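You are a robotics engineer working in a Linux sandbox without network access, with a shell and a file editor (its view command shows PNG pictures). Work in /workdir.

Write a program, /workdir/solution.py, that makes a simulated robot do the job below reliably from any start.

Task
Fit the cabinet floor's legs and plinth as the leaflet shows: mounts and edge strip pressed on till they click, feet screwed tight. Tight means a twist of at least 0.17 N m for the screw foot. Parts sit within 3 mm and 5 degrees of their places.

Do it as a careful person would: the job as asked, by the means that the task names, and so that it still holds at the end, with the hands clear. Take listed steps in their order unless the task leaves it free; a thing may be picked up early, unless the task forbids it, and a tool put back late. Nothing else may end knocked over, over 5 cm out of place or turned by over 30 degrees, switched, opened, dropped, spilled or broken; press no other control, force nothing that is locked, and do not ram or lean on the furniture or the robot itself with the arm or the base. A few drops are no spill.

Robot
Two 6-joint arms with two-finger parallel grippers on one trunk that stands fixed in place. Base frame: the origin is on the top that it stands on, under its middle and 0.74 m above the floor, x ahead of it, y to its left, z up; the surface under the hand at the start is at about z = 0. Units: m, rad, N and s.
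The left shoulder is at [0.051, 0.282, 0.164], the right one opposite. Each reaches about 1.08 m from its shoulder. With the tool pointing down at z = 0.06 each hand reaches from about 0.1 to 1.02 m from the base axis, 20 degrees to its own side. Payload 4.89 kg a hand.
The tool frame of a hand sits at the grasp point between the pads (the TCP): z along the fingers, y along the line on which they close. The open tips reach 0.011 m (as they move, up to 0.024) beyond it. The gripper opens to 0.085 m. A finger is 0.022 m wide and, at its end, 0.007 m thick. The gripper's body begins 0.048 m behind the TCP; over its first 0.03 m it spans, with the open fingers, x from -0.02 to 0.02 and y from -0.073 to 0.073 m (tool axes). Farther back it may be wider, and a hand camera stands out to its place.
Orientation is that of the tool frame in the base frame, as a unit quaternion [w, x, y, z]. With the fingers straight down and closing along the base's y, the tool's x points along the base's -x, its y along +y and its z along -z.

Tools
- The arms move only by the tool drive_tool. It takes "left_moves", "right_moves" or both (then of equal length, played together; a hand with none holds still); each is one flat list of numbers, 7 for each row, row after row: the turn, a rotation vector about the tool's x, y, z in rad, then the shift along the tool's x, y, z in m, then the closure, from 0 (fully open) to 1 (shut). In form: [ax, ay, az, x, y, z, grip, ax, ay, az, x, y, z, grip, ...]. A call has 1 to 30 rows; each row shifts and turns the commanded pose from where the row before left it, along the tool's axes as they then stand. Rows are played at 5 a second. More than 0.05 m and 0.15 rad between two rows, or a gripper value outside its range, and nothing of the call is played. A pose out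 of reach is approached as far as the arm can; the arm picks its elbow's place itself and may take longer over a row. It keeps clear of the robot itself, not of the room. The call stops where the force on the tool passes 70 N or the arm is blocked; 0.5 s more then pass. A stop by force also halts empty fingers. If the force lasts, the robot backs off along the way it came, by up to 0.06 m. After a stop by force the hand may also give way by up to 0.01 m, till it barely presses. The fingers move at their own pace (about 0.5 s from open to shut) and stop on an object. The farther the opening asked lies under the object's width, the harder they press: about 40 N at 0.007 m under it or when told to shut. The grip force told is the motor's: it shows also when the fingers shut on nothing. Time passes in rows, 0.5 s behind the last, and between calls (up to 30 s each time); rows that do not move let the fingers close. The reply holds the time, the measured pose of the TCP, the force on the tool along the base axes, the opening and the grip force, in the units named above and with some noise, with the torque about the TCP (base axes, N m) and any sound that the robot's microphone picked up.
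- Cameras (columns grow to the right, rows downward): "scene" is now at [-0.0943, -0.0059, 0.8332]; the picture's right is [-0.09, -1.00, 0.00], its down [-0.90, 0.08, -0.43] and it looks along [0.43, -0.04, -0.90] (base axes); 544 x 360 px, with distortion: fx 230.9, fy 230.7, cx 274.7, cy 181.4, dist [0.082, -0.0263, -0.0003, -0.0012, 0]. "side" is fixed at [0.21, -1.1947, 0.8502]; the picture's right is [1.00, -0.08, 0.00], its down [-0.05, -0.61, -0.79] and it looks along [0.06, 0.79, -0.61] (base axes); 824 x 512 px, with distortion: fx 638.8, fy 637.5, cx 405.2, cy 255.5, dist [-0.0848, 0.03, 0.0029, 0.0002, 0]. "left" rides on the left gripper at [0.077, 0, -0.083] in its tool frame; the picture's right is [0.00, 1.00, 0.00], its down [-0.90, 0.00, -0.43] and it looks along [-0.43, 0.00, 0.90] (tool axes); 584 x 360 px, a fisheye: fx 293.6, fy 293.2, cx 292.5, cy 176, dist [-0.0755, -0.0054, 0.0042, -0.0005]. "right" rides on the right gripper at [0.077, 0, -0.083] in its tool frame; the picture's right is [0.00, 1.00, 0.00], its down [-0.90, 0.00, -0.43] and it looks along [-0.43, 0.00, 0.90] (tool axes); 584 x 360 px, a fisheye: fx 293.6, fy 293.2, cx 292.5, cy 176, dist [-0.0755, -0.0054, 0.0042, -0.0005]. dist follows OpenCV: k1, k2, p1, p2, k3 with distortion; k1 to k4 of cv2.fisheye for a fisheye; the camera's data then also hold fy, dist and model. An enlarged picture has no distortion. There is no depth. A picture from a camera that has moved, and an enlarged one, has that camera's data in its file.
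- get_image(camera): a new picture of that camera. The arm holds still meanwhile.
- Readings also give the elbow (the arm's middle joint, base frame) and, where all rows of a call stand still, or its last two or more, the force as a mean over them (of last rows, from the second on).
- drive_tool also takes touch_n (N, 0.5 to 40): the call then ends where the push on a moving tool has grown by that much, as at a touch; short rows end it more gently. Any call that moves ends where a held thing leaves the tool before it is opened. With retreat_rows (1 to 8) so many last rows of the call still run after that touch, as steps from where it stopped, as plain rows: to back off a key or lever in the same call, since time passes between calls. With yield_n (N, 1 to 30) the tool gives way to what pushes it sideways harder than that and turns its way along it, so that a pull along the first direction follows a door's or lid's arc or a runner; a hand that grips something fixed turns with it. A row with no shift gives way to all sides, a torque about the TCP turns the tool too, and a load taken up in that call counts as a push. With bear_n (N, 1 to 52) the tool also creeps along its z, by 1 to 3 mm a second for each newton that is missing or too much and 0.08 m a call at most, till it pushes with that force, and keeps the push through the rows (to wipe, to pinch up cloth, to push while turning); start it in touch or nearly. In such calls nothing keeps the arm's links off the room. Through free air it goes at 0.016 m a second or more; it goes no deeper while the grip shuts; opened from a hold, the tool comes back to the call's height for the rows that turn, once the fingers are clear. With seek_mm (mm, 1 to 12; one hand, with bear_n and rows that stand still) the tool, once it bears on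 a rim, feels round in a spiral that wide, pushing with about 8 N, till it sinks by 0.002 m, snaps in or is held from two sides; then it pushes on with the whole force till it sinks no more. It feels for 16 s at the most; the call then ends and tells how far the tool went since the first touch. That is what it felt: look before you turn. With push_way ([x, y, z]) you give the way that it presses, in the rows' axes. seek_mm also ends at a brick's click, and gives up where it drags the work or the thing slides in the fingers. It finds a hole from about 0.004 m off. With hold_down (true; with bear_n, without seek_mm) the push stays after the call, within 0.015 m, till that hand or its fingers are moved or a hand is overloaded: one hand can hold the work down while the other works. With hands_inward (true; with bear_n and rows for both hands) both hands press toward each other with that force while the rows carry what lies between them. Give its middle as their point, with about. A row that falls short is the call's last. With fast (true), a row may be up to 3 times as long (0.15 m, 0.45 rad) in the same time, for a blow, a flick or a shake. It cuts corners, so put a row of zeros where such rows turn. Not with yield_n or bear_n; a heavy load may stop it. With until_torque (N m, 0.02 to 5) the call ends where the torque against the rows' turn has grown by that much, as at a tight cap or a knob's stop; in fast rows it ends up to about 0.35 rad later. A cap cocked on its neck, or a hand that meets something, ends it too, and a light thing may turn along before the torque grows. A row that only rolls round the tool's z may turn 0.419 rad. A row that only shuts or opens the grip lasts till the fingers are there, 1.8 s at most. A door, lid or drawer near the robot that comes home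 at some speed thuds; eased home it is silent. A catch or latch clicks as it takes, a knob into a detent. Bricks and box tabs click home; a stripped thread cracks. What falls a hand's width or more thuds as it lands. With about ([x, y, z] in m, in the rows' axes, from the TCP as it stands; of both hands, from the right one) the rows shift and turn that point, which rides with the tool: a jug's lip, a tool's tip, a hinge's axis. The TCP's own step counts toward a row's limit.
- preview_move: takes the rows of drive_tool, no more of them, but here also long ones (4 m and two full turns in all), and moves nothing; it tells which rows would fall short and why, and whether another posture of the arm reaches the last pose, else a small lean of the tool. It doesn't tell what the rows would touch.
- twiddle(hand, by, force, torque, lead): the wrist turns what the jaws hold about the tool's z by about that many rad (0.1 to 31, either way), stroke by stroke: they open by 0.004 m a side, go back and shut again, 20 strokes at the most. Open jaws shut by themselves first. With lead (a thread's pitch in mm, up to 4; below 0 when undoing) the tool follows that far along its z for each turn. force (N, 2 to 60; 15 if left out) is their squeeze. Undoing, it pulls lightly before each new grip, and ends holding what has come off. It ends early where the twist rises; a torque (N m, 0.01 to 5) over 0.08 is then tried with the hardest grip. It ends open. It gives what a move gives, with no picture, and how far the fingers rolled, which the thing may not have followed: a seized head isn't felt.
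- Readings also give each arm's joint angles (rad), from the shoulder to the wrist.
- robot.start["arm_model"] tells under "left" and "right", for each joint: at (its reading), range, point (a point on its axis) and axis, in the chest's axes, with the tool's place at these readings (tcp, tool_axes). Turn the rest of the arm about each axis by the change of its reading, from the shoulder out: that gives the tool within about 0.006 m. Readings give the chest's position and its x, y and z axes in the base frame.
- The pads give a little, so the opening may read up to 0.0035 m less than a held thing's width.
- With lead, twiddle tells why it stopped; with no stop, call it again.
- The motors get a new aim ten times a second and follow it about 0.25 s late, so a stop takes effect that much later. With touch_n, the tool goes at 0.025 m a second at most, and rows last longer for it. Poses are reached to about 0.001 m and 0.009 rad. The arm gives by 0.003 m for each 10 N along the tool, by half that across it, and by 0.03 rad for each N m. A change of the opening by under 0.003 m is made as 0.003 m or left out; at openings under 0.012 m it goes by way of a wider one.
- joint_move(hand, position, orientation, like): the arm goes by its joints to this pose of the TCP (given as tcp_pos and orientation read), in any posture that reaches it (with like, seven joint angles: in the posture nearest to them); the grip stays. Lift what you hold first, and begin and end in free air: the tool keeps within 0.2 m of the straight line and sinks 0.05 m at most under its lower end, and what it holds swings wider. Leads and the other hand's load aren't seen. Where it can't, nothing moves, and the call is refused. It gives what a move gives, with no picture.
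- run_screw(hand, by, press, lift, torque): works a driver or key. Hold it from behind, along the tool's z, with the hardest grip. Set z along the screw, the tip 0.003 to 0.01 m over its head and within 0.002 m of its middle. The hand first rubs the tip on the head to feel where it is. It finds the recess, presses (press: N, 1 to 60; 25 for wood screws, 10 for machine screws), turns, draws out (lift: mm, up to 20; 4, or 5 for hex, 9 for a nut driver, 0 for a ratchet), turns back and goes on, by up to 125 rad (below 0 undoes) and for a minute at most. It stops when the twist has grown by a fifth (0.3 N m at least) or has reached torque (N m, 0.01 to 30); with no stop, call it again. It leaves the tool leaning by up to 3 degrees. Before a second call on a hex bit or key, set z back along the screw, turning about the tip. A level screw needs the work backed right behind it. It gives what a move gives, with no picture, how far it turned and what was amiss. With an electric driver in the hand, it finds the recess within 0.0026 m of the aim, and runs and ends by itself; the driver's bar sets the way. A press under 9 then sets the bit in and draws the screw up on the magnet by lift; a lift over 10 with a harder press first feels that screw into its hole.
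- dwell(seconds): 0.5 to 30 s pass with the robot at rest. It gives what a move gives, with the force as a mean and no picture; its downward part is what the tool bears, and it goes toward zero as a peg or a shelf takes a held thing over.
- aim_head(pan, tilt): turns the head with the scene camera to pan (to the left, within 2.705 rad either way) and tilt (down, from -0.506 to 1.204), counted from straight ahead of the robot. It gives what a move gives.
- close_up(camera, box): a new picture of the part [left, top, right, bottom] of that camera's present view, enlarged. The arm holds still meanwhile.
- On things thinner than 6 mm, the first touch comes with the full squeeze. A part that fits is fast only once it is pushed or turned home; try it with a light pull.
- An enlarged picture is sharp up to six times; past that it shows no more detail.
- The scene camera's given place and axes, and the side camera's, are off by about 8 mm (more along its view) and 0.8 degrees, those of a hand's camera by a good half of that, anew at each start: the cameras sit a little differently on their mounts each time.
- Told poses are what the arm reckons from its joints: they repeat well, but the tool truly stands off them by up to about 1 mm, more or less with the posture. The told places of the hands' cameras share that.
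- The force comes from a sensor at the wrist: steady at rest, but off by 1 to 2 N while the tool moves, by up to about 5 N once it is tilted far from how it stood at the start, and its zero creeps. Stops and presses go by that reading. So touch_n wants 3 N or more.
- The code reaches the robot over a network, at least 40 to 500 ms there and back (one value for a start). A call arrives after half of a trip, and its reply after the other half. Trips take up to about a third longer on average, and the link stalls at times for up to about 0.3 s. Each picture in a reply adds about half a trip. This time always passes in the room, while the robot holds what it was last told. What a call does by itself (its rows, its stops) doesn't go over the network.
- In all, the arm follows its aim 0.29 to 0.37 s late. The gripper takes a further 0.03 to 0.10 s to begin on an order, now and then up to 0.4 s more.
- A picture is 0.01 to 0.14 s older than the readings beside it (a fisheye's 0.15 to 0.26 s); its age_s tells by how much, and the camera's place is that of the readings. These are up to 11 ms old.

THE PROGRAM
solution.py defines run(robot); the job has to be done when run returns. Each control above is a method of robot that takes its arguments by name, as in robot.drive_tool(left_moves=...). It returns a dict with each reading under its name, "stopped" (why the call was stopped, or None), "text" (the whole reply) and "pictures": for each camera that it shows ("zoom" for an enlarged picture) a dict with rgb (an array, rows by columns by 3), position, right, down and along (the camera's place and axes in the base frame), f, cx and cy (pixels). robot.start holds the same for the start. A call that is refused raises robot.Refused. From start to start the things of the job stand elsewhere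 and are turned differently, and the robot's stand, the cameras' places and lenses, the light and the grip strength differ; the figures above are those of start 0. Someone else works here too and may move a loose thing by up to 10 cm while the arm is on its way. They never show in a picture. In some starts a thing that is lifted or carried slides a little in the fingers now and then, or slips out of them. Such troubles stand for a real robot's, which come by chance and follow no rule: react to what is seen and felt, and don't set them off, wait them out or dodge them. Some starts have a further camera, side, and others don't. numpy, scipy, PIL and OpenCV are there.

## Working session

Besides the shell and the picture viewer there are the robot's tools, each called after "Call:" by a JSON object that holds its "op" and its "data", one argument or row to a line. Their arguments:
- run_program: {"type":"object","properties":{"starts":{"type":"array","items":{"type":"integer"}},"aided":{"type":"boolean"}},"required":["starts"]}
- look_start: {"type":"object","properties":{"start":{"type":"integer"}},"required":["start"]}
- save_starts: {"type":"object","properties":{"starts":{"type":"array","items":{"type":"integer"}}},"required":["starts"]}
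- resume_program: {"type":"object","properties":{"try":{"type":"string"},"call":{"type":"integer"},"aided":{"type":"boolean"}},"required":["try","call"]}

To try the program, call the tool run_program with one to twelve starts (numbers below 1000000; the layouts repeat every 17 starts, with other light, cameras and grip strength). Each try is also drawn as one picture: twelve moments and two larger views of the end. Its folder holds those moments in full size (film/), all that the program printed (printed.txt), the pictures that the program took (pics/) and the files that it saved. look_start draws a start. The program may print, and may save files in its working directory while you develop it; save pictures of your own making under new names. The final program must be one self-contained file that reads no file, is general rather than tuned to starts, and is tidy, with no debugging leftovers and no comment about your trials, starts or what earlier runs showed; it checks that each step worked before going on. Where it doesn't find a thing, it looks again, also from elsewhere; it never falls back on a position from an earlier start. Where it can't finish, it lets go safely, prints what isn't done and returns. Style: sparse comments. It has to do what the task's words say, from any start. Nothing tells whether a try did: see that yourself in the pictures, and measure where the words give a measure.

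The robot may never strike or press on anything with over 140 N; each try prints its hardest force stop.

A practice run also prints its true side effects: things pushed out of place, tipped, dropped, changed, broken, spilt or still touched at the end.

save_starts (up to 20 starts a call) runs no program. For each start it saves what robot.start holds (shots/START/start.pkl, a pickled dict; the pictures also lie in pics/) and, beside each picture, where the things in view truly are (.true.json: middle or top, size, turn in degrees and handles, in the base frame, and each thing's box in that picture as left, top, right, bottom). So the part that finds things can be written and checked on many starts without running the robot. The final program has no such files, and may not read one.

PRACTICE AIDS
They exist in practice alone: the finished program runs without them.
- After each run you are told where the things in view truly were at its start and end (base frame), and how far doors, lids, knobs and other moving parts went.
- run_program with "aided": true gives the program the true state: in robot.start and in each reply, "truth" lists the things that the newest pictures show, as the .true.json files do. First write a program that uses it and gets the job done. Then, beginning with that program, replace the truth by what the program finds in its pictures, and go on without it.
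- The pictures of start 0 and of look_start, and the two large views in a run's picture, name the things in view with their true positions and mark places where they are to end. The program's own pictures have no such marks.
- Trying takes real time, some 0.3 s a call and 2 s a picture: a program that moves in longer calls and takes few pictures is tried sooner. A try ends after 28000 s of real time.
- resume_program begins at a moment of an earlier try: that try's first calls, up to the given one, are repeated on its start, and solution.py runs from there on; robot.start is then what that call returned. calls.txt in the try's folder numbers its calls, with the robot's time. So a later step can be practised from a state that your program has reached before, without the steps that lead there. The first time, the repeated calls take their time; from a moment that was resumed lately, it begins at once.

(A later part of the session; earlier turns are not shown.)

```bash
cd /workdir && cat src/l_job.py
```

```text
# ---------------------------------------------------------------- the job

TIGHT, HEAD = 0.23, 0.0516
PLINTH, STRIP_SEAT = np.array([0, -0.0902, 0.0083]), 0.066
SLIDING = np.array([0.003, 0.003, 0.05, 0.005, 0.005, 0.0008])
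TIPPING = np.array([0.03, 0.003, 0.005, 0.003, 0.002, 0.0007])


class Slot:
    """A part's place in the panel's frame; entry is how far above it the part first meets its mate."""

    def __init__(self, kind, place, entry, spins):
        self.kind, self.entry, self.part, self.done = kind, entry, None, False
        self.turned, self.pops = 0.0, None
        self.places = [shift(*place) @ spin(2 * math.pi * k / spins) for k in range(spins)]
        self.place = self.places[0]


class Job(Carrier):
    def __init__(self, robot):
        super().__init__(robot)
        self.board, self.strip = Slot(BOARD, PLINTH, 0.0265, 2), Slot(STRIP, PLINTH + STRIP_SEAT * Z, 0.0125, 2)
        self.feet = [Slot(FOOT, (x, y, 0.034), 0.016, 24) for x, y in SEATS]
        self.steps = [[Slot(MOUNT, (x, y, 0), 0.011, 2) for x, y in SEATS],
                      [Slot(CLIP, (x, y, 0.0045), 0.0455, 1) for x, y in SEATS[:2]],
                      self.feet, [self.board], [self.strip]]
        self.slots = [slot for step in self.steps for slot in step]
        self.upright, self.hitches = False, (Setback, robot.Refused, ValueError, LookupError)

    @property
    def up(self):
        return self.panel.T[:3, 2]

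    def assembly(self):
        return [self.panel] + [slot.part for slot in self.slots if slot.part]

    def loose(self, *kinds):
        return [t for t in self.things if t.kind in kinds and t not in self.assembly()]

    def arrange(self):
        for slot in self.slots:
            if slot.part:
                slot.part.T = self.panel.T @ slot.place

    def follow_panel(self, views):
        body, before = [t for t in self.assembly() if t.kind in (PANEL, MOUNT, FOOT)], self.panel.T
        for reach in 0.005, 0.015:
            score = support(fit(body, views, self.blockers(body), SLIDING, reach))
            if score < 0.6:
                self.panel.T = before
            self.arrange()
            if score >= 0.6:
                return True
        return False

    def find_panel(self):
        """Looks for the panel from farther off; tells whether it was found."""
        self.views = []
        for _ in range(2):
            self.look(self.panel.T[:3, 3] + 0.04 * Z, 0.38, unlike=self.views, but=self.assembly())
        if self.follow_panel(self.views):
            return True
        for seen in find(PANEL, self.views, self.top, [t for t in self.things if t not in self.assembly()], 1)[:1]:
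            self.panel.T = min(seen.T, seen.T @ spin(math.pi), key=lambda T: apart(T, self.panel.T)[1])
            self.arrange()
        return self.follow_panel(self.views)

    def track(self, views):
        """Follows the panel, which slides a little whenever it is worked on; tells whether the views were enough."""
        if self.follow_panel(views):
            return True
        if not self.find_panel():
            raise Setback("the panel was not found")
        return False

    def low_side(self, afresh):
        """The side to which the panel tips, in its own frame, or None if it lies level."""
        if afresh:
            self.views, body = [], self.assembly()
            for _ in range(3):
                self.look(self.panel.centre(), 0.3, unlike=self.views, but=body)
            for reach in 0.01, 0.004:
                fit(body, self.views, self.blockers(body), LOOSE, reach)
            self.track(self.views)
        side = min((X, -X, Y, -Y), key=lambda way: self.panel.T[2, :3] @ way)
        return side if self.panel.T[2, :3] @ side < -0.012 else None

    def free_slide(self, side):
        """The longest shift of the panel away from one of its sides that leaves room for the other things."""
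        rim = np.vstack([t.kind.balls(t.T) for t in self.assembly()])[:, :3]
        solids = self.blockers(self.assembly()) + self.fixtures + POST + [s for h in self.hands for s in h.base()]
        small = [s for t in self.loose(MOUNT, CLIP, FOOT) for s in t.solids()]
        ways = [far * spin(yaw_of(self.panel.T) + turn)[:3, :3] @ -side
                for far in (0.08, 0.06, 0.045) for turn in (0, 0.15, -0.15, 0.3, -0.3)]
        return next((way for way in ways if gaps(small, rim + way).min() > 0.03
                     and min(gaps(solids, rim + t * way).min() for t in (0.5, 1)) > 0.002), None)

    def level_panel(self):
        """A panel that tips over the mat's edge is pushed onto the mat, for the plinth needs it level."""
        for afresh in False, True:
            side = self.low_side(afresh)
            way = None if side is None else self.free_slide(side)
            if way is None:
                return
        edge, gap = side * (0.169, 0.119, 0) - 0.01 * Z, 0.008 * unit(way)
        tips = Grasps(PANEL, 0.06, [(edge, 90 * abs(side[0]), lean, 0, 0) for lean in (0, 12, -12, 24, -24)])
        hand, T = self.reach(self.panel, tips, [self.panel.T, moved(self.panel.T, way / 2)])
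        if hand.feel(T, 5):
            raise Setback("the fingers met something beside the panel")
        hand.feel(moved(T, gap + way), 30)
        slid = hand.T[:3, 3] - T[:3, 3] - gap
        self.panel.T, hand.exit = moved(self.panel.T, slid), moved(hand.exit, slid)
        self.arrange()
        hand.move(moved(T, slid), 0.004)
        hand.leave()
        self.low_side(True)

    def track_plinth(self, hands):
        """Measures how the board stands in its clips, which can tip on the mounts; the strip's place follows it."""
        slots, trials, views = [slot for slot in (self.board, self.strip) if slot.part], [], []
        for _ in range(2):
            views += filter(None, [self.look(slots[-1].part.centre(), 0.28, hands, views, self.assembly())])
        self.track(views)
        blockers, foot = self.blockers([slot.part for slot in slots]), self.panel.T @ shift(*PLINTH)
        for lean in -0.03, 0.02, 0.07, 0.12, 0.17:
            T = foot @ pose(rot(X * lean))
            body = [Thing(BOARD, T), Thing(STRIP, T @ shift(z=STRIP_SEAT))][:len(slots)]
            trials.append((support(fit(body, views, blockers, TIPPING, 0.004, self.panel.T[:3, :3])), body[0].T))
        score, T = max(trials, key=lambda trial: trial[0])
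        if score < 0.5:
            raise Setback("the plinth is not in its clips")
        self.board.place = inv(self.panel.T) @ T
        self.strip.places = [self.board.place @ shift(z=STRIP_SEAT) @ spin(turn) for turn in (0, math.pi)]
        self.strip.place = self.strip.places[0]
        self.arrange()
        return score

    # ------------------------------------------------------------ joining

    def line_up(self, hand, slot, target):
        """Brings the held part to just above its place, correcting by eye."""
        slot.place = min(slot.places, key=lambda place: apart(self.panel.T @ place, target)[1])
        goal = lambda height: self.panel.T @ shift(z=height) @ slot.place @ inv(hand.hold)
        self.go(hand, goal(slot.entry + 0.06), [goal(0)])
        if not self.track([hand.picture()]):
            self.go(hand, goal(slot.entry + 0.06), [goal(0)])
        hand.exit = hand.T
        hand.feel(goal(slot.entry + 0.025), 6, 0.005)
        watchers = self.watch(hand)
        for _ in range(4):
            views = [h.picture() for h in watchers]
            self.follow_panel(views)
            self.check_hold(hand, views)
            T = goal(slot.entry + 0.007)
            if np.isnan(hand.solve(goal(0))[0, 0]) or not self.fits(hand, T, []):
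                raise Setback(f"the {slot.kind.name} has shifted too far in the fingers")
            dist, angle = apart(hand.T, T)
            hand.move(T, 0.01)
            if dist < 0.0015 and angle < 0.03:
                break
        hand.zero()

    def height(self, hand, slot):
        """How far the held part is above its place."""
        return (inv(self.panel.T @ slot.place) @ hand.T @ hand.hold)[2, 3]

    def lower(self, hand, slot, height, force=5):
        hand.feel(moved(hand.T, self.up * (height - self.height(hand, slot))), force, 0.003)
        return self.height(hand, slot)

    def sink(self, hand, slot, height, **options):
        """Presses lightly until the held part is down at a height or sinks no more."""
        before = self.height(hand, slot)
        for _ in range(6):
            hand.press(10, -self.up, **options)
            now = self.height(hand, slot)
            if now < height or now > before - 0.002:
                return now
            before = now
        return before

    def click_in(self, hand, slot):
        self.lower(hand, slot, slot.entry - 0.004)
        snaps = self.state["snaps"]
        if self.sink(hand, slot, 0.005) > slot.entry - 0.004:
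            hand.press(20, -self.up, seek_mm=4)
        for force in 32, 42, 52:
            if self.state["snaps"] == snaps and -0.004 < self.height(hand, slot) < slot.entry - 0.003:
                hand.press(force, -self.up, 8)
        hand.relax()
        return self.state["snaps"] > snaps

    def cap(self, hand, slot):
        """Once the strip has been pressed hard it is never lifted again, for the board might come with it."""
        self.lower(hand, slot, slot.entry - 0.004)
        if self.sink(hand, slot, 0.0038, yield_n=2) > 0.0038:
            hand.press(12, -self.up, seek_mm=4)
            if self.sink(hand, slot, 0.0038, yield_n=2) > 0.0038:
                return False
        self.bear_on_strip(hand, [32])
        hand.hold = inv(hand.T) @ moved(hand.T @ hand.hold, -self.up * self.height(hand, slot))
        return True

    def slide_on(self, hand, slot):
        if self.lower(hand, slot, -0.001) > 0.002 and self.sink(hand, slot, 0.002) > slot.entry - 0.004:
            hand.press(12, -self.up, seek_mm=3)
        if 0.002 < self.height(hand, slot) < slot.entry - 0.004:
            self.sink(hand, slot, 0.002)
        hand.relax()
        return self.height(hand, slot) < 0.003

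    def drop_in(self, hand, slot):
        """A foot is let go just above its thread, which would jerk the mount loose if the foot were held."""
        return self.lower(hand, slot, 0.0138, 4) < 0.0148

    def seat(self, hand, slot, target):
        engage = {MOUNT: self.click_in, CLIP: self.slide_on, FOOT: self.drop_in, BOARD: self.slide_on, STRIP: self.cap}
        for _ in range(3):
            self.line_up(hand, slot, target)
            if engage[slot.kind](hand, slot):
                break
            hand.relax()
            hand.leave()
            if slot.kind is STRIP:
                self.track_plinth([hand.other])
        else:
            raise Setback(f"a {slot.kind.name} did not go in")
        slot.part, slot.done, hand.load = hand.load, slot.kind is not FOOT, None
        if slot.kind is FOOT:
            slot.place, slot.turned = shift(z=0.012) @ slot.place, 0.0
        if slot.kind is STRIP and self.unsnapped() <= 0:
            self.straighten(hand)
        else:
            hand.relax()
        self.withdraw(hand)

    def withdraw(self, hand):
        self.arrange()
        self.let_go(hand)
        self.track([hand.picture()])

    # ------------------------------------------------------------ the plinth

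    def bear_on_strip(self, hand, forces):
        """Pushes the strip toward the bases of the mounts; a push straight down would lever them out."""
        snaps, aim = self.state["snaps"], (0, SEATS[0][1] - 0.017, 0)
        way = unit(apply(self.panel.T, aim) - apply(self.panel.T @ self.strip.place, (0, 0, 0.015)))
        for force in forces:
            if self.state["snaps"] == snaps:
                hand.press(force, way, 8, yield_n=2)
        if self.state["snaps"] > snaps:
            self.strip.pops = self.state["pops"]
        hand.press(2, -self.up, 8, yield_n=2)

    def press_strip(self):
        """Presses the strip home with the fingertips."""
        self.track_plinth(self.hands)
        tips = Grasps(STRIP, 0, [((x, 0, 0.019), a, 0, 0, 12 * abs(x)) for x in (0, 0.03, -0.03) for a in (0, 90)])
        hand, T = self.reach(self.strip.part, tips, [self.strip.part.T])
        if hand.feel(moved(T, -0.01 * Z), 4, 0.003):
            self.bear_on_strip(hand, [12, 32, 42])
        hand.leave()

    def straighten(self, hand):
        """Draws the gripped plinth outward until the clips' rings bear on the mounts, and eases its weight onto
        them there; let go in any other way, it tips the clips."""
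        hand.exit = hand.T @ shift(z=-STAND_OFF)
        end = spin(math.pi * ((self.panel.T[:3, 0] @ (hand.T @ hand.hold)[:3, 0]) < 0))
        grasp = shift(z=STRIP_SEAT) @ end @ inv(hand.hold)
        goal = lambda out, lean: self.panel.T @ shift(*PLINTH + (0, -out, 0.0025)) @ pose(rot(X * -lean)) @ grasp
        hand.move(goal(0, 0), 0.001, 3)
        hand.zero()
        hand.move(goal(0.003, 0.05), 0.001)
        hand.move(goal(0.003, 0.025), 0.001, 3)
        down = hand.T[:3, :3].T @ -self.up
        for _ in range(15):
            if hand.push() @ down < -2.6:
                break
            hand.rows([(0, 0, 0, *0.0004 * down)] + [np.zeros(6)] * 3)

    def true_up(self):
        """Checks that the plinth stands upright, and grips it again if it does not."""
        self.track_plinth(self.hands)
        off, lean = apart(self.board.place @ shift(z=0.039), shift(*PLINTH + 0.039 * Z))
        self.upright, strip = off < 0.003 and lean < 0.04, self.strip.part
        if not self.upright:
            move = self.moves(strip, [strip.T], LIFT, True)[0]
            if not move:
                raise NoWay("there is no room to grip the plinth")
            hand, T = move.hand, strip.T @ move.grasp @ shift(z=0.004)
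            hand.opening = move.opening
            self.go(hand, T @ shift(z=-STAND_OFF), [T])
            self.close_on(hand, strip, T, move.width)
            self.straighten(hand)
            self.withdraw(hand)

    # ------------------------------------------------------------ the feet

    def free_arc(self, hand, foot, T, depth):
        """Postures along the longest tightening stroke about a tool pose that is free down to a depth."""
        rolls = np.linspace(hand.high[5], hand.low[5], 60)[::hand.sign]
        levels = [np.fmax(*hand.solve([moved(T, Z * -down) @ spin(a) for a in (0, 1)])) for down in (0, depth)]
        postures = np.repeat(np.array(levels)[:, None], 60, 1)
        postures[..., 5] = rolls
        free = (hand.clearance(postures, self.solids(hand, [foot]), hand_balls(0.064)).reshape(2, -1) > 0.004).all(0)
        edges = np.flatnonzero(np.diff(np.r_[0, free, 0])).reshape(-1, 2)
        first, last = max(edges, key=lambda e: e[1] - e[0], default=(0, 0))
        return postures[0, first:last]

    def hover(self, foot, depth, turning):
        """Brings a hand straight above a foot in its mount; returns it, its free stroke and its grip on the head."""
        grasp = self.grasps[FOOT][0].T[0]
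        arcs = [(self.free_arc(hand, foot, foot.T @ grasp, depth), hand) for hand in self.hands]
        arc, hand = max(arcs, key=lambda a: len(a[0]) - 2 * np.abs(a[0][:1] - a[1].q)[:, :3].sum())
        if len(arc) < (8 if turning else 1):
            raise NoWay("there is no room to grip a foot")
        postures = arc[1:-1:6] if turning else arc[len(arc) // 2:][:1]
        grasp = inv(foot.T) @ hand.tool(postures[0])
        hand.opening = 0.066
        self.go(hand, foot.T @ grasp @ shift(z=-0.055), [hand.tool(q) for q in postures])
        if not self.track([hand.picture()]):
            raise Setback("the panel was not where it had been")
        return hand, arc, foot.T @ grasp

    def screw(self, slot):
        """A foot that has not been turned yet counts as loose until it is felt in its mount."""
        foot, fresh = slot.part, slot.turned == 0
        hand, arc, T = self.hover(foot, 0.015, True)
        slot.part = None if fresh else foot
        self.close_on(hand, foot, T, HEAD)
        slot.part = foot
        while not self.stroke(hand, slot, hand.sign * (hand.q[5] - arc[-1, 5])):
            if slot.turned > 24:
                slot.part = None if fresh and T[2, 3] - hand.T[2, 3] < 0.003 else foot
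                raise Setback("a foot turns without getting tight")
            spring = hand.push() * GIVE * Z
            hand.grip(0.064)
            hand.rows([(0, 0, 0, *spring)])
            hand.roll(hand.sign * (hand.q[5] - arc[0, 5]), rest=1)
            hand.grip(HEAD - SQUEEZE)
        slot.place, slot.done = shift(z=0.034 - slot.place[2, 3]) @ slot.place, True
        self.withdraw(hand)

    def stroke(self, hand, slot, angle):
        """Turns the gripped foot by up to an angle, slowly near the end of its thread; tells whether it is tight.
        The push is kept until the fingers open, so that the mount cannot rise."""
        angle = min(angle, max(24.1 - slot.turned, 0.5))
        fast = float(np.clip(17.0 - slot.turned, 0, max(angle, 0)))
        for part, step, force in (fast, 0.25, 8), (angle - fast, 0.08, 10):
            if part > 0.05:
                before = hand.q[5]
                stopped = hand.roll(part, step, bear_n=force, until_torque=0.16)
                slot.turned += hand.sign * (before - hand.q[5])
                if stopped and self.tighten(hand):
                    return True
        return False

    def tighten(self, hand):
        twists = []
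        for _ in range(7):
            hand.roll(0.04, 0.02, 2, bear_n=10)
            twists.append(hand.twist())
            if len(twists) > 2 and np.mean(twists[-3:]) > TIGHT:
                return True
        return False

    def unsnapped(self):
        fitted = sum(slot.done for slot in self.slots if slot.kind in (MOUNT, STRIP))
        return fitted - self.state["snaps"] + self.state["pops"]

    def relatch(self, slot):
        """A mount that has popped takes again once the fingers, reaching past its foot, lift it and push it home."""
        hand, _, T = self.hover(slot.part, 0.04, False)
        hand.exit = hand.T
        hand.move(T @ shift(z=-0.01))
        hand.feel(T @ shift(z=0.04), 4)
        hand.zero()
        hand.grip(HEAD - SQUEEZE)
        hand.move(moved(hand.T, 0.0035 * self.up), 0.001, 3)
        for force in 8, 18, 25, 32:
            if self.unsnapped() > 0 or force < 10:
                hand.press(force, -self.up, 6, yield_n=1)
        hand.press(2, -self.up, 6, yield_n=1)
        slot.pops = self.state["pops"]
        hand.grip(0.07, 2)
        hand.move(T)
        self.withdraw(hand)

    def secure(self, near):
        """Goes over the push fits, the nearest first, until as many have snapped home as there should be."""
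        for slot in sorted(self.feet + [self.strip], key=lambda slot: apart(slot.place, near.place)[0]):
            if slot.done and self.unsnapped() > 0 and slot.pops != self.state["pops"]:
                self.press_strip() if slot is self.strip else self.relatch(slot)

    # ------------------------------------------------------------ the order of work

    def carry(self, move, slot):
        if not self.take(move):
            return False
        if move.sequel:
            self.hand_over(move)
            move = move.sequel
        if move.final:
            self.seat(move.hand, slot, move.target)
        else:
            self.set_down(move.hand, move.target)
        return True

    def next_move(self, slot):
        """The move that brings a part nearer to a slot, or else one that gets another part out of the way."""
        things, rise = self.loose(slot.kind), slot.entry + 0.06
        targets = [self.panel.T @ place for place in slot.places]
        others = self.loose(MOUNT, CLIP, FOOT, STRIP)
        space = np.vstack([slot.kind.balls(moved(targets[0], Z * up))[:, :3] for up in (0, 0.02, 0.04)])
        for thing in others:
            on_panel = self.panel.solids()[0].distance(thing.centre() * (1, 1, 0.3)) < 0
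            if on_panel or gaps(thing.solids(), space).min() < 0.005:
                return self.plan([thing], targets, rise) if thing in things else self.detour(thing, [], rise)
        move = self.plan(things, targets, rise)
        places = np.array([t.centre() for t in things] + [targets[0][:3, 3]])
        for thing in sorted(others, key=lambda t: gaps(t.solids(), places, most=0.3).min())[:0 if move else 6]:
            self.things.remove(thing)
            helps = thing not in things and self.plan(things, targets, rise)
            self.things.append(thing)
            move = helps and self.detour(thing, [], rise)
            if move:
                break
        return move

    def free_strip(self):
        """Moves the strip early if the board, once it is fitted, would make it hard to pick up."""
        board = Thing(BOARD, self.panel.T @ self.board.place @ pose(rot(X * 0.12), (0, -0.004, 0)))
        targets, rise = [board.T @ shift(z=STRIP_SEAT) @ spin(turn) for turn in (0, math.pi)], self.strip.entry + 0.06
        for _ in range(3):
            strip = self.locate(STRIP)[0]
            self.things.append(board)
            costs = [move.cost for move in self.moves(strip, targets, rise, True) if move]
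            self.things.remove(board)
            move = min(costs, default=9) > 2.6 and self.detour(strip, targets, rise, [board])
            if not move or self.carry(move, self.strip):
                break

    def locate(self, kind):
        """The loose things of a kind, once whatever has gone missing or may have been disturbed has been looked at."""
        if not self.loose(kind) and not self.lost:
            self.lost.append((kind, self.panel.centre()))
        for _ in range(12):
            doubted = [t for t in self.loose(MOUNT, CLIP, FOOT, *LONG) if t.doubted]
            if self.lost:
                self.search(*self.lost.pop())
            elif doubted:
                self.review(doubted[0], [])
        if not self.loose(kind):
            raise Setback(f"a {kind.name} was not found")
        return self.loose(kind)

    def advance(self, slot):
        """Makes one move toward filling a slot."""
        if not slot.part:
            things = self.locate(slot.kind)
            move = self.next_move(slot)
            if not move:
                for thing in things:
                    thing.doubted = True
                raise NoWay(f"no way was found to move a {slot.kind.name}")
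            self.carry(move, slot)
        if slot.part and not slot.done:
            self.screw(slot)

    def persist(self, action, finished=None, tries=3):
        """Repeats an action, recovering from setbacks, until it has led to its end or else has run through once."""
        for _ in range(tries):
            if finished and finished():
                break
            try:
                self.recover()
                action()
                if not finished:
                    break
            except self.hitches as hitch:
                print(f"Setback: {hitch}")

    def fill(self, slot):
        self.persist(lambda: self.advance(slot), lambda: slot.done, 10)
        return slot.done

    def check(self, slot):
        """Makes good what the last step may have disturbed."""
        for _ in range(3 if self.strip.done else 1):
            self.persist(lambda: self.secure(slot), lambda: self.unsnapped() <= 0)
            if self.strip.done:
                self.upright = False
                self.persist(self.true_up, lambda: self.upright, 7)
            elif self.board.done:
                self.persist(lambda: self.track_plinth(self.hands))
            if self.unsnapped() <= 0:
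                break

    def work(self):
        self.persist(self.survey)
        for step in self.steps if self.homes else []:
            if not self.board.done:
                self.persist(self.level_panel)
            if self.board in step:
                self.persist(self.free_strip)
            away = lambda slot: min(np.linalg.norm((self.panel.T @ slot.place)[:3, 3] - h.shoulder) for h in self.hands)
            for slot in sorted(step, key=away, reverse=True):
                if not self.fill(slot):
                    return
                self.check(slot)

    def finish(self):
        """Folds the arms up; a thing for which no free place is found is lowered where it is."""
        self.persist(self.recover)
        for hand in self.hands:
            if hand.load:
                hand.zero()
                hand.feel(moved(hand.T, -Z * hand.T[2, 3]), 4)
                self.let_go(hand)
        for hand in self.hands:
            self.persist(lambda: self.park(hand))

    def faults(self):
        faults = [f"a {slot.kind.name} is not fitted" for slot in self.slots if not slot.done]
        faults += ["a mount or the strip has not clicked home"] * (self.unsnapped() > 0)
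        return faults + ["the plinth does not stand true"] * (self.strip.done and not self.upright)


def run(robot):
    job = Job(robot)
    for part in job.work, job.finish:
        try:
            part()
        except job.hitches as hitch:
            print(f"Stopped: {hitch}")
    print("Not done: " + "; ".join(job.faults()) if job.faults() else "All parts are fitted.")
```

```bash
cd /workdir && cat src/f_fit.py src/g_find.py
```

```text
# ---------------------------------------------------------------- fitting a shape to the edges in pictures

def outline(thing, view, others):
    """The visible points of a thing's outline, with the outward way of each in the picture."""
    camera, e = view.T[:3, 3], thing.kind.edges
    facing = np.einsum("ijk,ik->ij", e[:, 1:3], apply(inv(thing.T), camera) - e[:, 0]) > 0
    e = e[facing[:, 0] != facing[:, 1]] @ thing.T[:3, :3].T
    pts = e[:, 0] + thing.T[:3, 3]
    if len(pts):
        uv = view.project(pts)
        keep = np.unique(np.floor(uv / 3) @ (1, 4096), return_index=True)[1]
        keep = keep[view.shows("open", uv[keep]) > 0.99]
        e, pts = e[keep], pts[keep]
    out = unit(np.cross(camera - pts, e[:, 4]))
    out *= np.sign((out * e[:, 3]).sum(1))[:, None]
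    keep = ~hidden(pts, camera, others)
    if len(thing.kind.solids) > 1:
        keep &= ~hidden(pts + 0.0012 * out, camera, thing.solids(), np.arange(-0.06, 0.06, 0.003))
    pts, along, out = pts[keep], unit(e[keep, 4]), out[keep]
    uv = view.project(pts)
    normal = unit((view.project(pts + 1e-4 * along) - uv)[:, ::-1] * (1, -1))
    return pts, normal * np.sign(((view.project(pts + 1e-4 * out) - uv) * normal).sum(1))[:, None]


def find_edges(view, pts, normal, colour, reach):
    """Offset, in pixels along each normal, of the best step out of the colour; NaN where there is none."""
    reach = np.clip(reach * view.focal[0] / np.linalg.norm(pts - view.T[:3, 3], axis=1, keepdims=True), 2.5, 30)
    s = np.arange(-int(reach.max()) - 4, int(reach.max()) + 5)
    uv = view.project(pts)[:, None] + normal[:, None] * s[:, None]
    step = np.linalg.norm(np.gradient(sample(view.rgb, uv) / np.float32(256), axis=1), axis=2)
    inside, clear = view.shows(colour, uv), view.shows("open", uv)
    before, after = (np.roll(inside, 2 * k, 1) + np.roll(inside, 3 * k, 1) for k in (1, -1))
    peak = (step >= np.roll(step, 1, 1)) & (step > np.roll(step, -1, 1)) & (np.abs(s) <= reach) & (clear > 0.99)
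    score = peak * np.sqrt(step) * before / 2 * (1 - 0.35 * after) * np.exp(-0.7 * (s / reach) ** 2)
    i, j = np.arange(len(pts)), np.clip(score.argmax(1), 1, len(s) - 2)
    a, b, c = step[i, j - 1], step[i, j], step[i, j + 1]
    offset = s[j] + (a - c) / np.minimum(2 * (a - 2 * b + c), -1e-6)
    return np.where((score[i, j] > 0.5) & (b > 2.5), offset, np.nan), reach[:, 0]


def fit(things, views, others, spread, reach=0.008, axes=np.eye(3), eyes=()):
    """Moves the things as one body onto their edges. spread is the doubt beforehand: three turns and three
    shifts in the given axes. Any eyes are calibrated as well. Returns, for each view, the points that were
    looked for and those that were found."""
    first = 6 + 6 * len(eyes)
    doubt = np.r_[spread, ([0.01] * 3 + [0.005] * 3) * len(eyes), ([0.0004] * 3 + [0.4]) * len(views)]
    x, counts = np.zeros(len(doubt)), np.zeros((len(views), 2))
    for stage, span in enumerate(reach * np.array([1, 0.7, 0.4, 0.2, 0.1, 0.1])):
        rows, misses, scales, weights, owner = [], [], [], [], []
        pivot = things[0].centre()
        counts[:] = 0
        for k, view in enumerate(views):
            for thing in things:
                pts, normal = outline(thing, view, others + [s for t in things if t is not thing for s in t.solids()])
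                if len(pts) < 3:
                    continue
                slope = np.column_stack([((view.project(pts + 1e-5 * d) - view.project(pts)) * normal).sum(1) * 1e5
                                         for d in np.eye(3)])
                miss, pixels = find_edges(view, pts, normal, thing.kind.sides, span)
                J = np.zeros((len(pts), len(x)))
                J[:, :6] = np.hstack([np.cross(pts - pivot, slope) @ axes, slope @ axes])
                if view.eye in eyes:
                    R, at = view.T[:3, :3], 6 + 6 * eyes.index(view.eye)
                    J[:, at:at + 6] = -np.hstack([np.cross(pts - view.T[:3, 3], slope) @ R, slope @ R])
                J[:, first + 4 * k:][:, :4] = np.column_stack([slope, np.full(len(pts), thing is things[0])])
                ok = ~np.isnan(miss)
                counts[k, 0] += len(pts)
                rows.append(J[ok])
                misses.append((miss - J[:, first:] @ x[first:])[ok])
                scales.append(np.maximum(0.25 * pixels[ok], 0.6))
                weights.append(np.full(ok.sum(), 4 * min(1, 40 / len(pts))))
                owner.append(np.full(ok.sum(), k))
        if not rows:
            break
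        J, miss, scale, weight, owner = map(np.concatenate, (rows, misses, scales, weights, owner))
        step = np.zeros(len(x))
        for _ in range(5):
            w = weight * (0.6 / scale) ** 2 / (1 + ((miss - J @ step) / scale) ** 2)
            step = np.linalg.solve(J.T @ (J * w[:, None]) + np.diag(doubt ** -2), J.T @ (w * miss) - x / doubt ** 2)
        x += step
        counts[:, 1] = np.bincount(owner, np.abs(miss - J @ step) < 1.2, len(views))
        change = shift(*pivot) @ pose(rot(axes @ step[:3]), axes @ step[3:6]) @ shift(*-pivot)
        for thing in things:
            thing.T = change @ thing.T
        for eye, d in zip(eyes, step[6:first].reshape(-1, 6)):
            eye.T = eye.T @ pose(rot(d[:3]), d[3:])
    return counts


def support(counts):
    return counts[:, 1].sum() / (counts[:, 0].sum() + 5)


# ---------------------------------------------------------------- finding things by their silhouettes

def level_grid(centre, cell, half):
    x, y = np.meshgrid(*(np.arange(-n, n + 1) * cell for n in half))
    return np.add(centre, np.dstack([x, y, 0 * x]))


def find_bench(views):
    """The rectangle of the plane z = 0 that holds the most bench and the least of anything else."""
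    grid = level_grid((0.35, 0, 0), 0.01, (65, 100)).reshape(-1, 3)
    seen = shown = 0
    for view in views:
        uv = view.project(grid)
        bench = view.shows("bench", uv)
        clear = view.shows("open", uv) * np.maximum(view.shows("unclipped", uv), bench)
        seen, shown = seen + clear, shown + clear * bench
    votes, options = (shown - 0.35 * seen) / np.maximum(seen, 1), []
    for angle in np.radians(np.arange(-44, 46, 2)):
        cells = np.int32((grid @ rot(Z * angle))[:, :2] / 0.01 + 150.5)
        table = np.bincount(cells @ (300, 1), votes, 300 * 300).reshape(300, 300)
        spans = [(0, 300), (120, 180)]
        for axis in 0, 1, 0, 1:
            total = np.r_[0, np.cumsum(np.moveaxis(table, axis, 0)[:, slice(*spans[1 - axis])].sum(1))]
            end = (total - np.minimum.accumulate(total)).argmax()
            spans[axis] = end - total[end::-1].argmin(), end
        options.append((table[slice(*spans[0]), slice(*spans[1])].sum(), angle, (np.array(spans) - 150.5) * 0.01))
    _, angle, (x, y) = max(options, key=lambda o: o[0])
    return box(x + (0.01, -0.01), y + (0.01, -0.01), 1).at(spin(angle))


def stands_out(kind, panel, view, uv):
    """Tells a grey thing from the white panel under it: the strip is warmer in tone, a foot is colder."""
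    top = view.project(apply(panel.T, level_grid((0, 0, 0), 0.01, (14, 9))))
    tones = view.shows("warmth", top)[view.shows("white", top) * view.shows("open", top) > 0.9]
    lead = view.shows("warmth", uv) - np.median(tones) if len(tones) else 0
    return above(lead, 0.045, 0.025) if kind is STRIP else above(-lead, 0.07, 0.03)


class Layers:
    """What the views show of one colour, laid on a level grid through the height of a kind of thing."""

    def __init__(self, kind, views, bench, known, centre, span):
        self.kind, self.cell = kind, min(0.001 + kind.radius / 50, 0.006) * (2 if np.max(span) > 0.3 else 1)
        self.centre = np.array([*centre[:2], apply(kind.rests[0], kind.middle)[2]])
        self.half = int((1.4 * kind.radius + 0.012) / self.cell)
        self.span = np.int32(np.broadcast_to(span, 2) / self.cell)
        grid = level_grid(self.centre, self.cell, self.span + self.half)
        panel = [t for t in known if t.kind is PANEL and kind in PARTS]
        known = [t for t in known if t.kind is not BLOCK and t not in panel]
        known += [Thing(RIM, t.T) for t in panel if kind.colour in ("brown", "grey")]
        self.layers = []
        for view in views:
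            camera, uv = view.T[:3, 3], view.project(grid)
            far, height = np.linalg.norm(grid - camera, axis=2), camera[2] - self.centre[2]
            weight = view.shows("open", uv) * above(height / far, 0.5, 0.1) * 0.4 / far
            if height > self.centre[2] + 0.05 and weight.max() > 0.1:
                weight *= bench.distance(camera + (grid - camera) * camera[2] / height) < 0
                for things, grow in (known, 0.002), ([t for t in known if t.kind in (LEAFLET, CARTON)], 0.015):
                    shadow = self.shadow(things, camera, far.shape)
                    weight *= cv2.dilate(shadow, None, iterations=math.ceil(grow / self.cell)) == 0
                shown = view.shows(kind.colour, uv)
                if panel and kind.colour == "grey":
                    shown *= np.where(self.shadow(panel, camera, far.shape), stands_out(kind, panel[0], view, uv), 1)
                self.layers.append((camera, np.float32(weight), np.float32(weight * shown)))
        self.layers = sorted(self.layers, key=lambda layer: -layer[1].sum())[:4 if np.max(span) < 0.3 else None]

    def shadow(self, things, camera, shape):
        mask = np.zeros(shape, np.uint8)
        for thing in things:
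            for pts in thing.kind.corners:
                p = apply(thing.T, pts) - camera
                p = camera + p * ((self.centre[2] - camera[2]) / np.minimum(p[:, 2:], -0.03))
                p = (p - self.centre)[:, :2] / self.cell + (shape[1] // 2, shape[0] // 2)
                cv2.fillConvexPoly(mask, cv2.convexHull(np.int32(p * 16)), 1, cv2.LINE_8, 4)
        return mask

    def merge(self):
        weight, shown = (sum(layer[k] for layer in self.layers) for k in (1, 2))
        seen = np.minimum(weight / 0.5, 1)
        self.layers = [(self.centre + 100 * Z, seen, seen * (shown / (weight + 1e-6)) ** 2)]

    def overlap(self, T):
        """For each shift of the pose over the grid, how well the silhouettes cover the colour, from 0 to 1."""
        thing, size = Thing(self.kind, moved(T, self.centre * (1, 1, 0))), 2 * self.half + 1
        both = either = least = 0
        for camera, weight, shown in self.layers:
            mask = np.float32(self.shadow([thing], camera, (size, size)))
            rim = cv2.dilate(mask, None, iterations=int((0.008 + self.kind.radius / 20) / self.cell))
            mask = (mask + cv2.erode(mask, None)) / 2
            both = both + cv2.matchTemplate(shown, mask, cv2.TM_CCORR)
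            spilt = cv2.matchTemplate(shown, rim - mask, cv2.TM_CCORR)
            either = either + cv2.matchTemplate(weight, mask, cv2.TM_CCORR) + spilt
            least += 0.6 * mask.sum() / len(self.layers)
        return both / np.maximum(either, least + 1)

    def best(self, poses):
        """The score and pose of the best match among the poses and all their shifts."""
        scores = np.array([self.overlap(T) for T in poses])
        return self.pick(poses, scores)[:2]

    def slide(self, T):
        """The pose, moved along the thing's length to where it covers the most of the colour."""
        reach, length = int(0.35 / self.cell), round(2 * self.kind.radius / self.cell)
        pts = apply(T, self.kind.middle + np.outer(np.arange(-reach, reach + 1) * self.cell, X))
        cells = (pts - self.centre)[:, :2] / self.cell + self.span + self.half
        votes = sum(sample(shown - 0.5 * weight, cells) for _, weight, shown in self.layers)
        cover = np.convolve(votes, np.ones(length), "same")
        return T @ shift(self.cell * (np.flatnonzero(cover > cover.max() - 0.5).mean() - reach - (1 - length % 2) / 2))

    def pick(self, poses, scores):
        k, row, col = np.unravel_index(scores.argmax(), scores.shape)
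        x, y = self.centre[:2] + ((col, row) - self.span) * self.cell
        return scores.max(), moved(poses[k], (x, y, 0)), row, col


def turned(kind, rest, arc):
    """The rest at headings so close that the thing's ends move by arc from one to the next."""
    period = kind.period if abs(rest[2, 2]) > 0.999 else 2 * math.pi
    n = max(1, round(period * kind.radius / arc))
    return [spin(period * k / n) @ rest for k in range(n)]


def spots(kind, views, bench, known, count):
    """Likely poses of a kind of thing anywhere on the bench, the best first."""
    layers = Layers(kind, views, bench, known, (0.36, 0), (0.46, 0.8))
    if not layers.layers:
        return []
    layers.merge()
    poses = turned(kind, kind.rests[0], 0.04 if kind.radius < 0.1 or kind is LEAFLET else 0.012)
    scores, out = np.array([layers.overlap(T) for T in poses]), []
    while len(out) < count + 6:
        score, T, row, col = layers.pick(poses, scores)
        if score < 0.12:
            break
        out.append(T)
        n = int(min(1.1 * kind.radius, 0.1) / layers.cell)
        scores[:, max(0, row - n):row + n, max(0, col - n):col + n] = 0
    return out


def ranked(trials):
    return sorted(trials, key=lambda trial: -trial[0])


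def facing_views(thing, views, most=5):
    ways = [view.T[:3, 3] - thing.centre() for view in views]
    near = sorted(range(len(views)), key=lambda k: np.linalg.norm(ways[k]))
    return [views[k] for k in near if unit(ways[k])[2] > 0.4][:most + 3]


def hollowness(T, views):
    """By how much more than a closed face the middle of a strip's underside is darker than both its rims."""
    pts, contrasts = apply(T, level_grid((0, 0, 0), 0.0074, (19, 1))), []
    for view in views:
        uv, way = view.project(pts), view.T[:3, 3] - pts[1]
        shown = (view.shows("open", uv).min(0) > 0.99) & (way @ T[:3, 2] < -1.1 * (way * way).sum(1) - 0.02)
        shade = 4 * view.shows("light", uv)[:, shown]
        contrasts += list(np.minimum(shade[0], shade[2]) - shade[1])
    return np.median(contrasts) - 0.07 - 0.13 * abs(T[2, 2]) if len(contrasts) > 8 else 0


def open_side(T, views):
    """The strip's pose or the same turned over, whichever has its channel where the views show it."""
    return max(T, T @ pose(tipped(180), (0, 0, 0.015)), key=lambda T: hollowness(T, views))


def refine(thing, views, bench, known):
    """The thing as fitted to the views, with a score from 0 to 1; it keeps its tilt unless it clearly lies askew."""
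    kind, fits, axes = thing.kind, [], rot(Z * yaw_of(thing.T))
    level = kind is PANEL or kind is BOARD and thing.T[2, 2] > 0.99
    for tilt, lift in [(0.008, 0.0008), (0.15, 0.004)][:1 if level else 2]:
        seen = Thing(kind, thing.T)
        seen.views = views
        spread = [0.008 if kind is STRIP else tilt, tilt, 0.2, 0.005, 0.005, lift]
        counts = fit([seen], views, [s for t in known for s in t.solids()], spread, 0.006, axes)
        layers = Layers(kind, views, bench, known, seen.centre(), 0)
        if counts.any() and layers.layers:
            seen.score = 0.6 * layers.best([moved(seen.T, seen.centre() * (-1, -1, 0))])[0] + 0.4 * support(counts)
            seen.score += 25 * min(seen.bottom() + 0.003, 0) * (kind is not PANEL)
            seen.backing = support(counts[:1])
        if kind is STRIP:
            seen.T = open_side(seen.T, views)
            seen.score += 0.3 * min(hollowness(seen.T, views), 0.15)
        fits.append(seen)
        if seen.score > 0.85:
            break
    return max(fits, key=lambda t: t.score + 0.04 * (t is fits[0]))


def propped(kind, T):
    """Poses near a given one in which a mount or a long thing might lean or lie on other things."""
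    R = T[:3, :3]
    if kind is MOUNT:
        level = unit(np.cross(Z, R[:, 2]) + 1e-3 * X)
        turns = [rot(Z * yaw) @ rot(level * tip) @ R @ rot(Z * roll)
                 for yaw in (-0.25, 0, 0.25) for tip in (-0.25, 0, 0.25) for roll in np.arange(8) * math.pi / 8]
        return [kind.resting(R @ rot(Z * math.pi * (R[2, 1] < 0)), lift) for R in turns for lift in (0, 0.006)]
    level = unit(np.cross(Z, R[:, 0]))
    turns = [rot(Z * yaw) @ rot(level * tip) @ R @ rot(X * roll) for yaw in (-0.04, 0, 0.04)
             for tip in (-0.3, -0.16, -0.07, 0, 0.07, 0.16, 0.3) for roll in (-0.25, 0, 0.25)]
    return [kind.resting(R, lift) for R in turns for lift in (0, 0.021, 0.111)]


def prop_up(thing, views, bench, known):
    """The thing, or one that leans or lies on something if that explains the pictures better."""
    kind, things = thing.kind, [thing]
    layers = Layers(kind, views, bench, known, thing.centre(), 0.008 if kind is MOUNT else 0.12)
    if thing.score < 0.82 and layers.layers:
        for _, T in ranked(layers.best([T]) for T in propped(kind, thing.T))[:4]:
            things.append(refine(Thing(kind, T), facing_views(Thing(kind, T), views), bench, known))
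    return max(things, key=lambda t: t.score)


def identify(kind, views, bench, known, T, fallen=False):
    """The thing that best explains the pictures near a likely pose; a long one may have fallen over if so told."""
    look = lambda T, span: Layers(kind, views, bench, known, apply(T, kind.middle), span)

    def fitted(score, T):
        thing = Thing(kind, T, score)
        if score < 0.3 or kind in (LEAFLET, CARTON):
            return thing
        return refine(thing, facing_views(thing, views), bench, known)

    def aligned(rest, T, layers):
        for step in (0.15, 0.05, 0.02) if kind is LEAFLET else (0.04, 0.015):
            ends = (0, math.pi) if step > 0.1 else (0,)
            score, T = layers.best([spin(yaw_of(T) + k * step + end) @ rest for k in range(-3, 4) for end in ends])
            T = layers.slide(T) if kind is STRIP else T
            layers = look(T, 0.03)
        return score, T

    layers = look(T, 0.012 + kind.radius * (0.5 if kind is STRIP or fallen and kind is BOARD else 0.2))
    if not layers.layers:
        return Thing(kind, T)
    if kind.radius < 0.05:
        below = [t.T[2, 3] + t.kind.corners[0][:, 2].max() for t in known if t.kind in (PANEL, BLOCK)
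                 and t.solids()[0].distance(layers.centre * (1, 1, 0) + 0.01 * Z) < 0]
        rests = kind.rests + [moved(rest, Z * level) for level in below[:1] for rest in kind.rests[:5]]
        trials = ranked(layers.best(turned(kind, rest, 0.012)) for rest in rests)
        things = [fitted(*trial) for trial in trials[:3] if trial[0] > trials[0][0] - 0.12]
    else:
        things = [fitted(*aligned(kind.rests[0], T, layers))]
        if fallen and things[0].score < 0.88:
            things += [fitted(*trial) for trial in ranked(aligned(rest, T, layers) for rest in kind.rests[1:])[:2]]
    best = max(things, key=lambda t: t.score + 0.015 * (kind in LONG and t is things[0]))
    return prop_up(best, views, bench, known) if kind is MOUNT and best.score > 0.5 else best


def find(kind, views, bench, known, count, fallen=False):
    """Up to count things of a kind that are not among the known ones."""
    found = []
    for T in spots(kind, views, bench, known, count):
        sure = [t for t in found if t.score > 0.76]
        if len(sure) >= count:
            break
        thing = identify(kind, views, bench, known + sure, T, fallen)
        rivals = [t for t in found if np.linalg.norm(thing.centre() - t.centre()) < min(0.8 * kind.radius, 0.1)]
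        if thing.score > max([0.3] + [t.score for t in rivals]):
            found = [t for t in found if t not in rivals] + [thing]
    found = sorted(found, key=lambda t: -t.score)[:count + 1]
    return [prop_up(t, views, bench, known) for t in found[:1]] + found[1:] if fallen and kind in LONG else found


def find_blocks(views, bench, known):
    """The wooden blocks, which have the bench's colour and are told by the pattern of their holes."""
    cell, seen, dark = 0.003, 0.2, 0
    grid, patch = level_grid((0.36, 0, 0.024), cell, (150, 270)), level_grid((0, 0, 0), cell, (28, 28))
    for view in views:
        uv, way = view.project(grid), grid - view.T[:3, 3]
        weight = view.shows("open", uv) * above(-unit(way)[..., 2], 0.7, 0.1)
        dent = cv2.morphologyEx(4 * view.shows("light", uv), cv2.MORPH_BLACKHAT, np.ones((13, 13)))
        seen, dark = seen + weight, dark + weight * above(dent, 0.2, 0.15)
    poses, holes = turned(BLOCK, np.eye(4), 0.006), [cylinder(r, 1, x, y) for x, y, r in SOCKETS]
    scores, best, found = np.full(dark.shape, -1.0), np.zeros(dark.shape, int), []
    for k, T in enumerate(poses):
        inner = np.float32(above(-gaps(holes, patch @ T[:3, :3]), 0, cell / 2))
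        rim = cv2.dilate(inner, None, iterations=3) - inner
        match = cv2.filter2D(np.float32(dark / seen), -1, inner / inner.sum() - rim / rim.sum())
        best[match > scores], scores = k, np.maximum(scores, match)
    scores *= bench.distance(grid) < -0.05
    blockers, spread = [s for t in known for s in t.solids()], (0.002, 0.002, 0.06, 0.005, 0.005, 0.0002)
    for _ in range(BLOCK.count + 3):
        row, col = np.unravel_index(scores.argmax(), scores.shape)
        block = Thing(BLOCK, moved(poses[best[row, col]], grid[row, col] * (1, 1, 0)))
        block.score = support(fit([block], facing_views(block, views), blockers, spread, 0.005))
        scores *= np.linalg.norm(grid - grid[row, col], axis=2) > (0.14 if block.score > 0.5 else 0.03)
        found.append(block)
    return [t for t in sorted(found, key=lambda t: -t.score)[:BLOCK.count] if t.score > 0.5]
```

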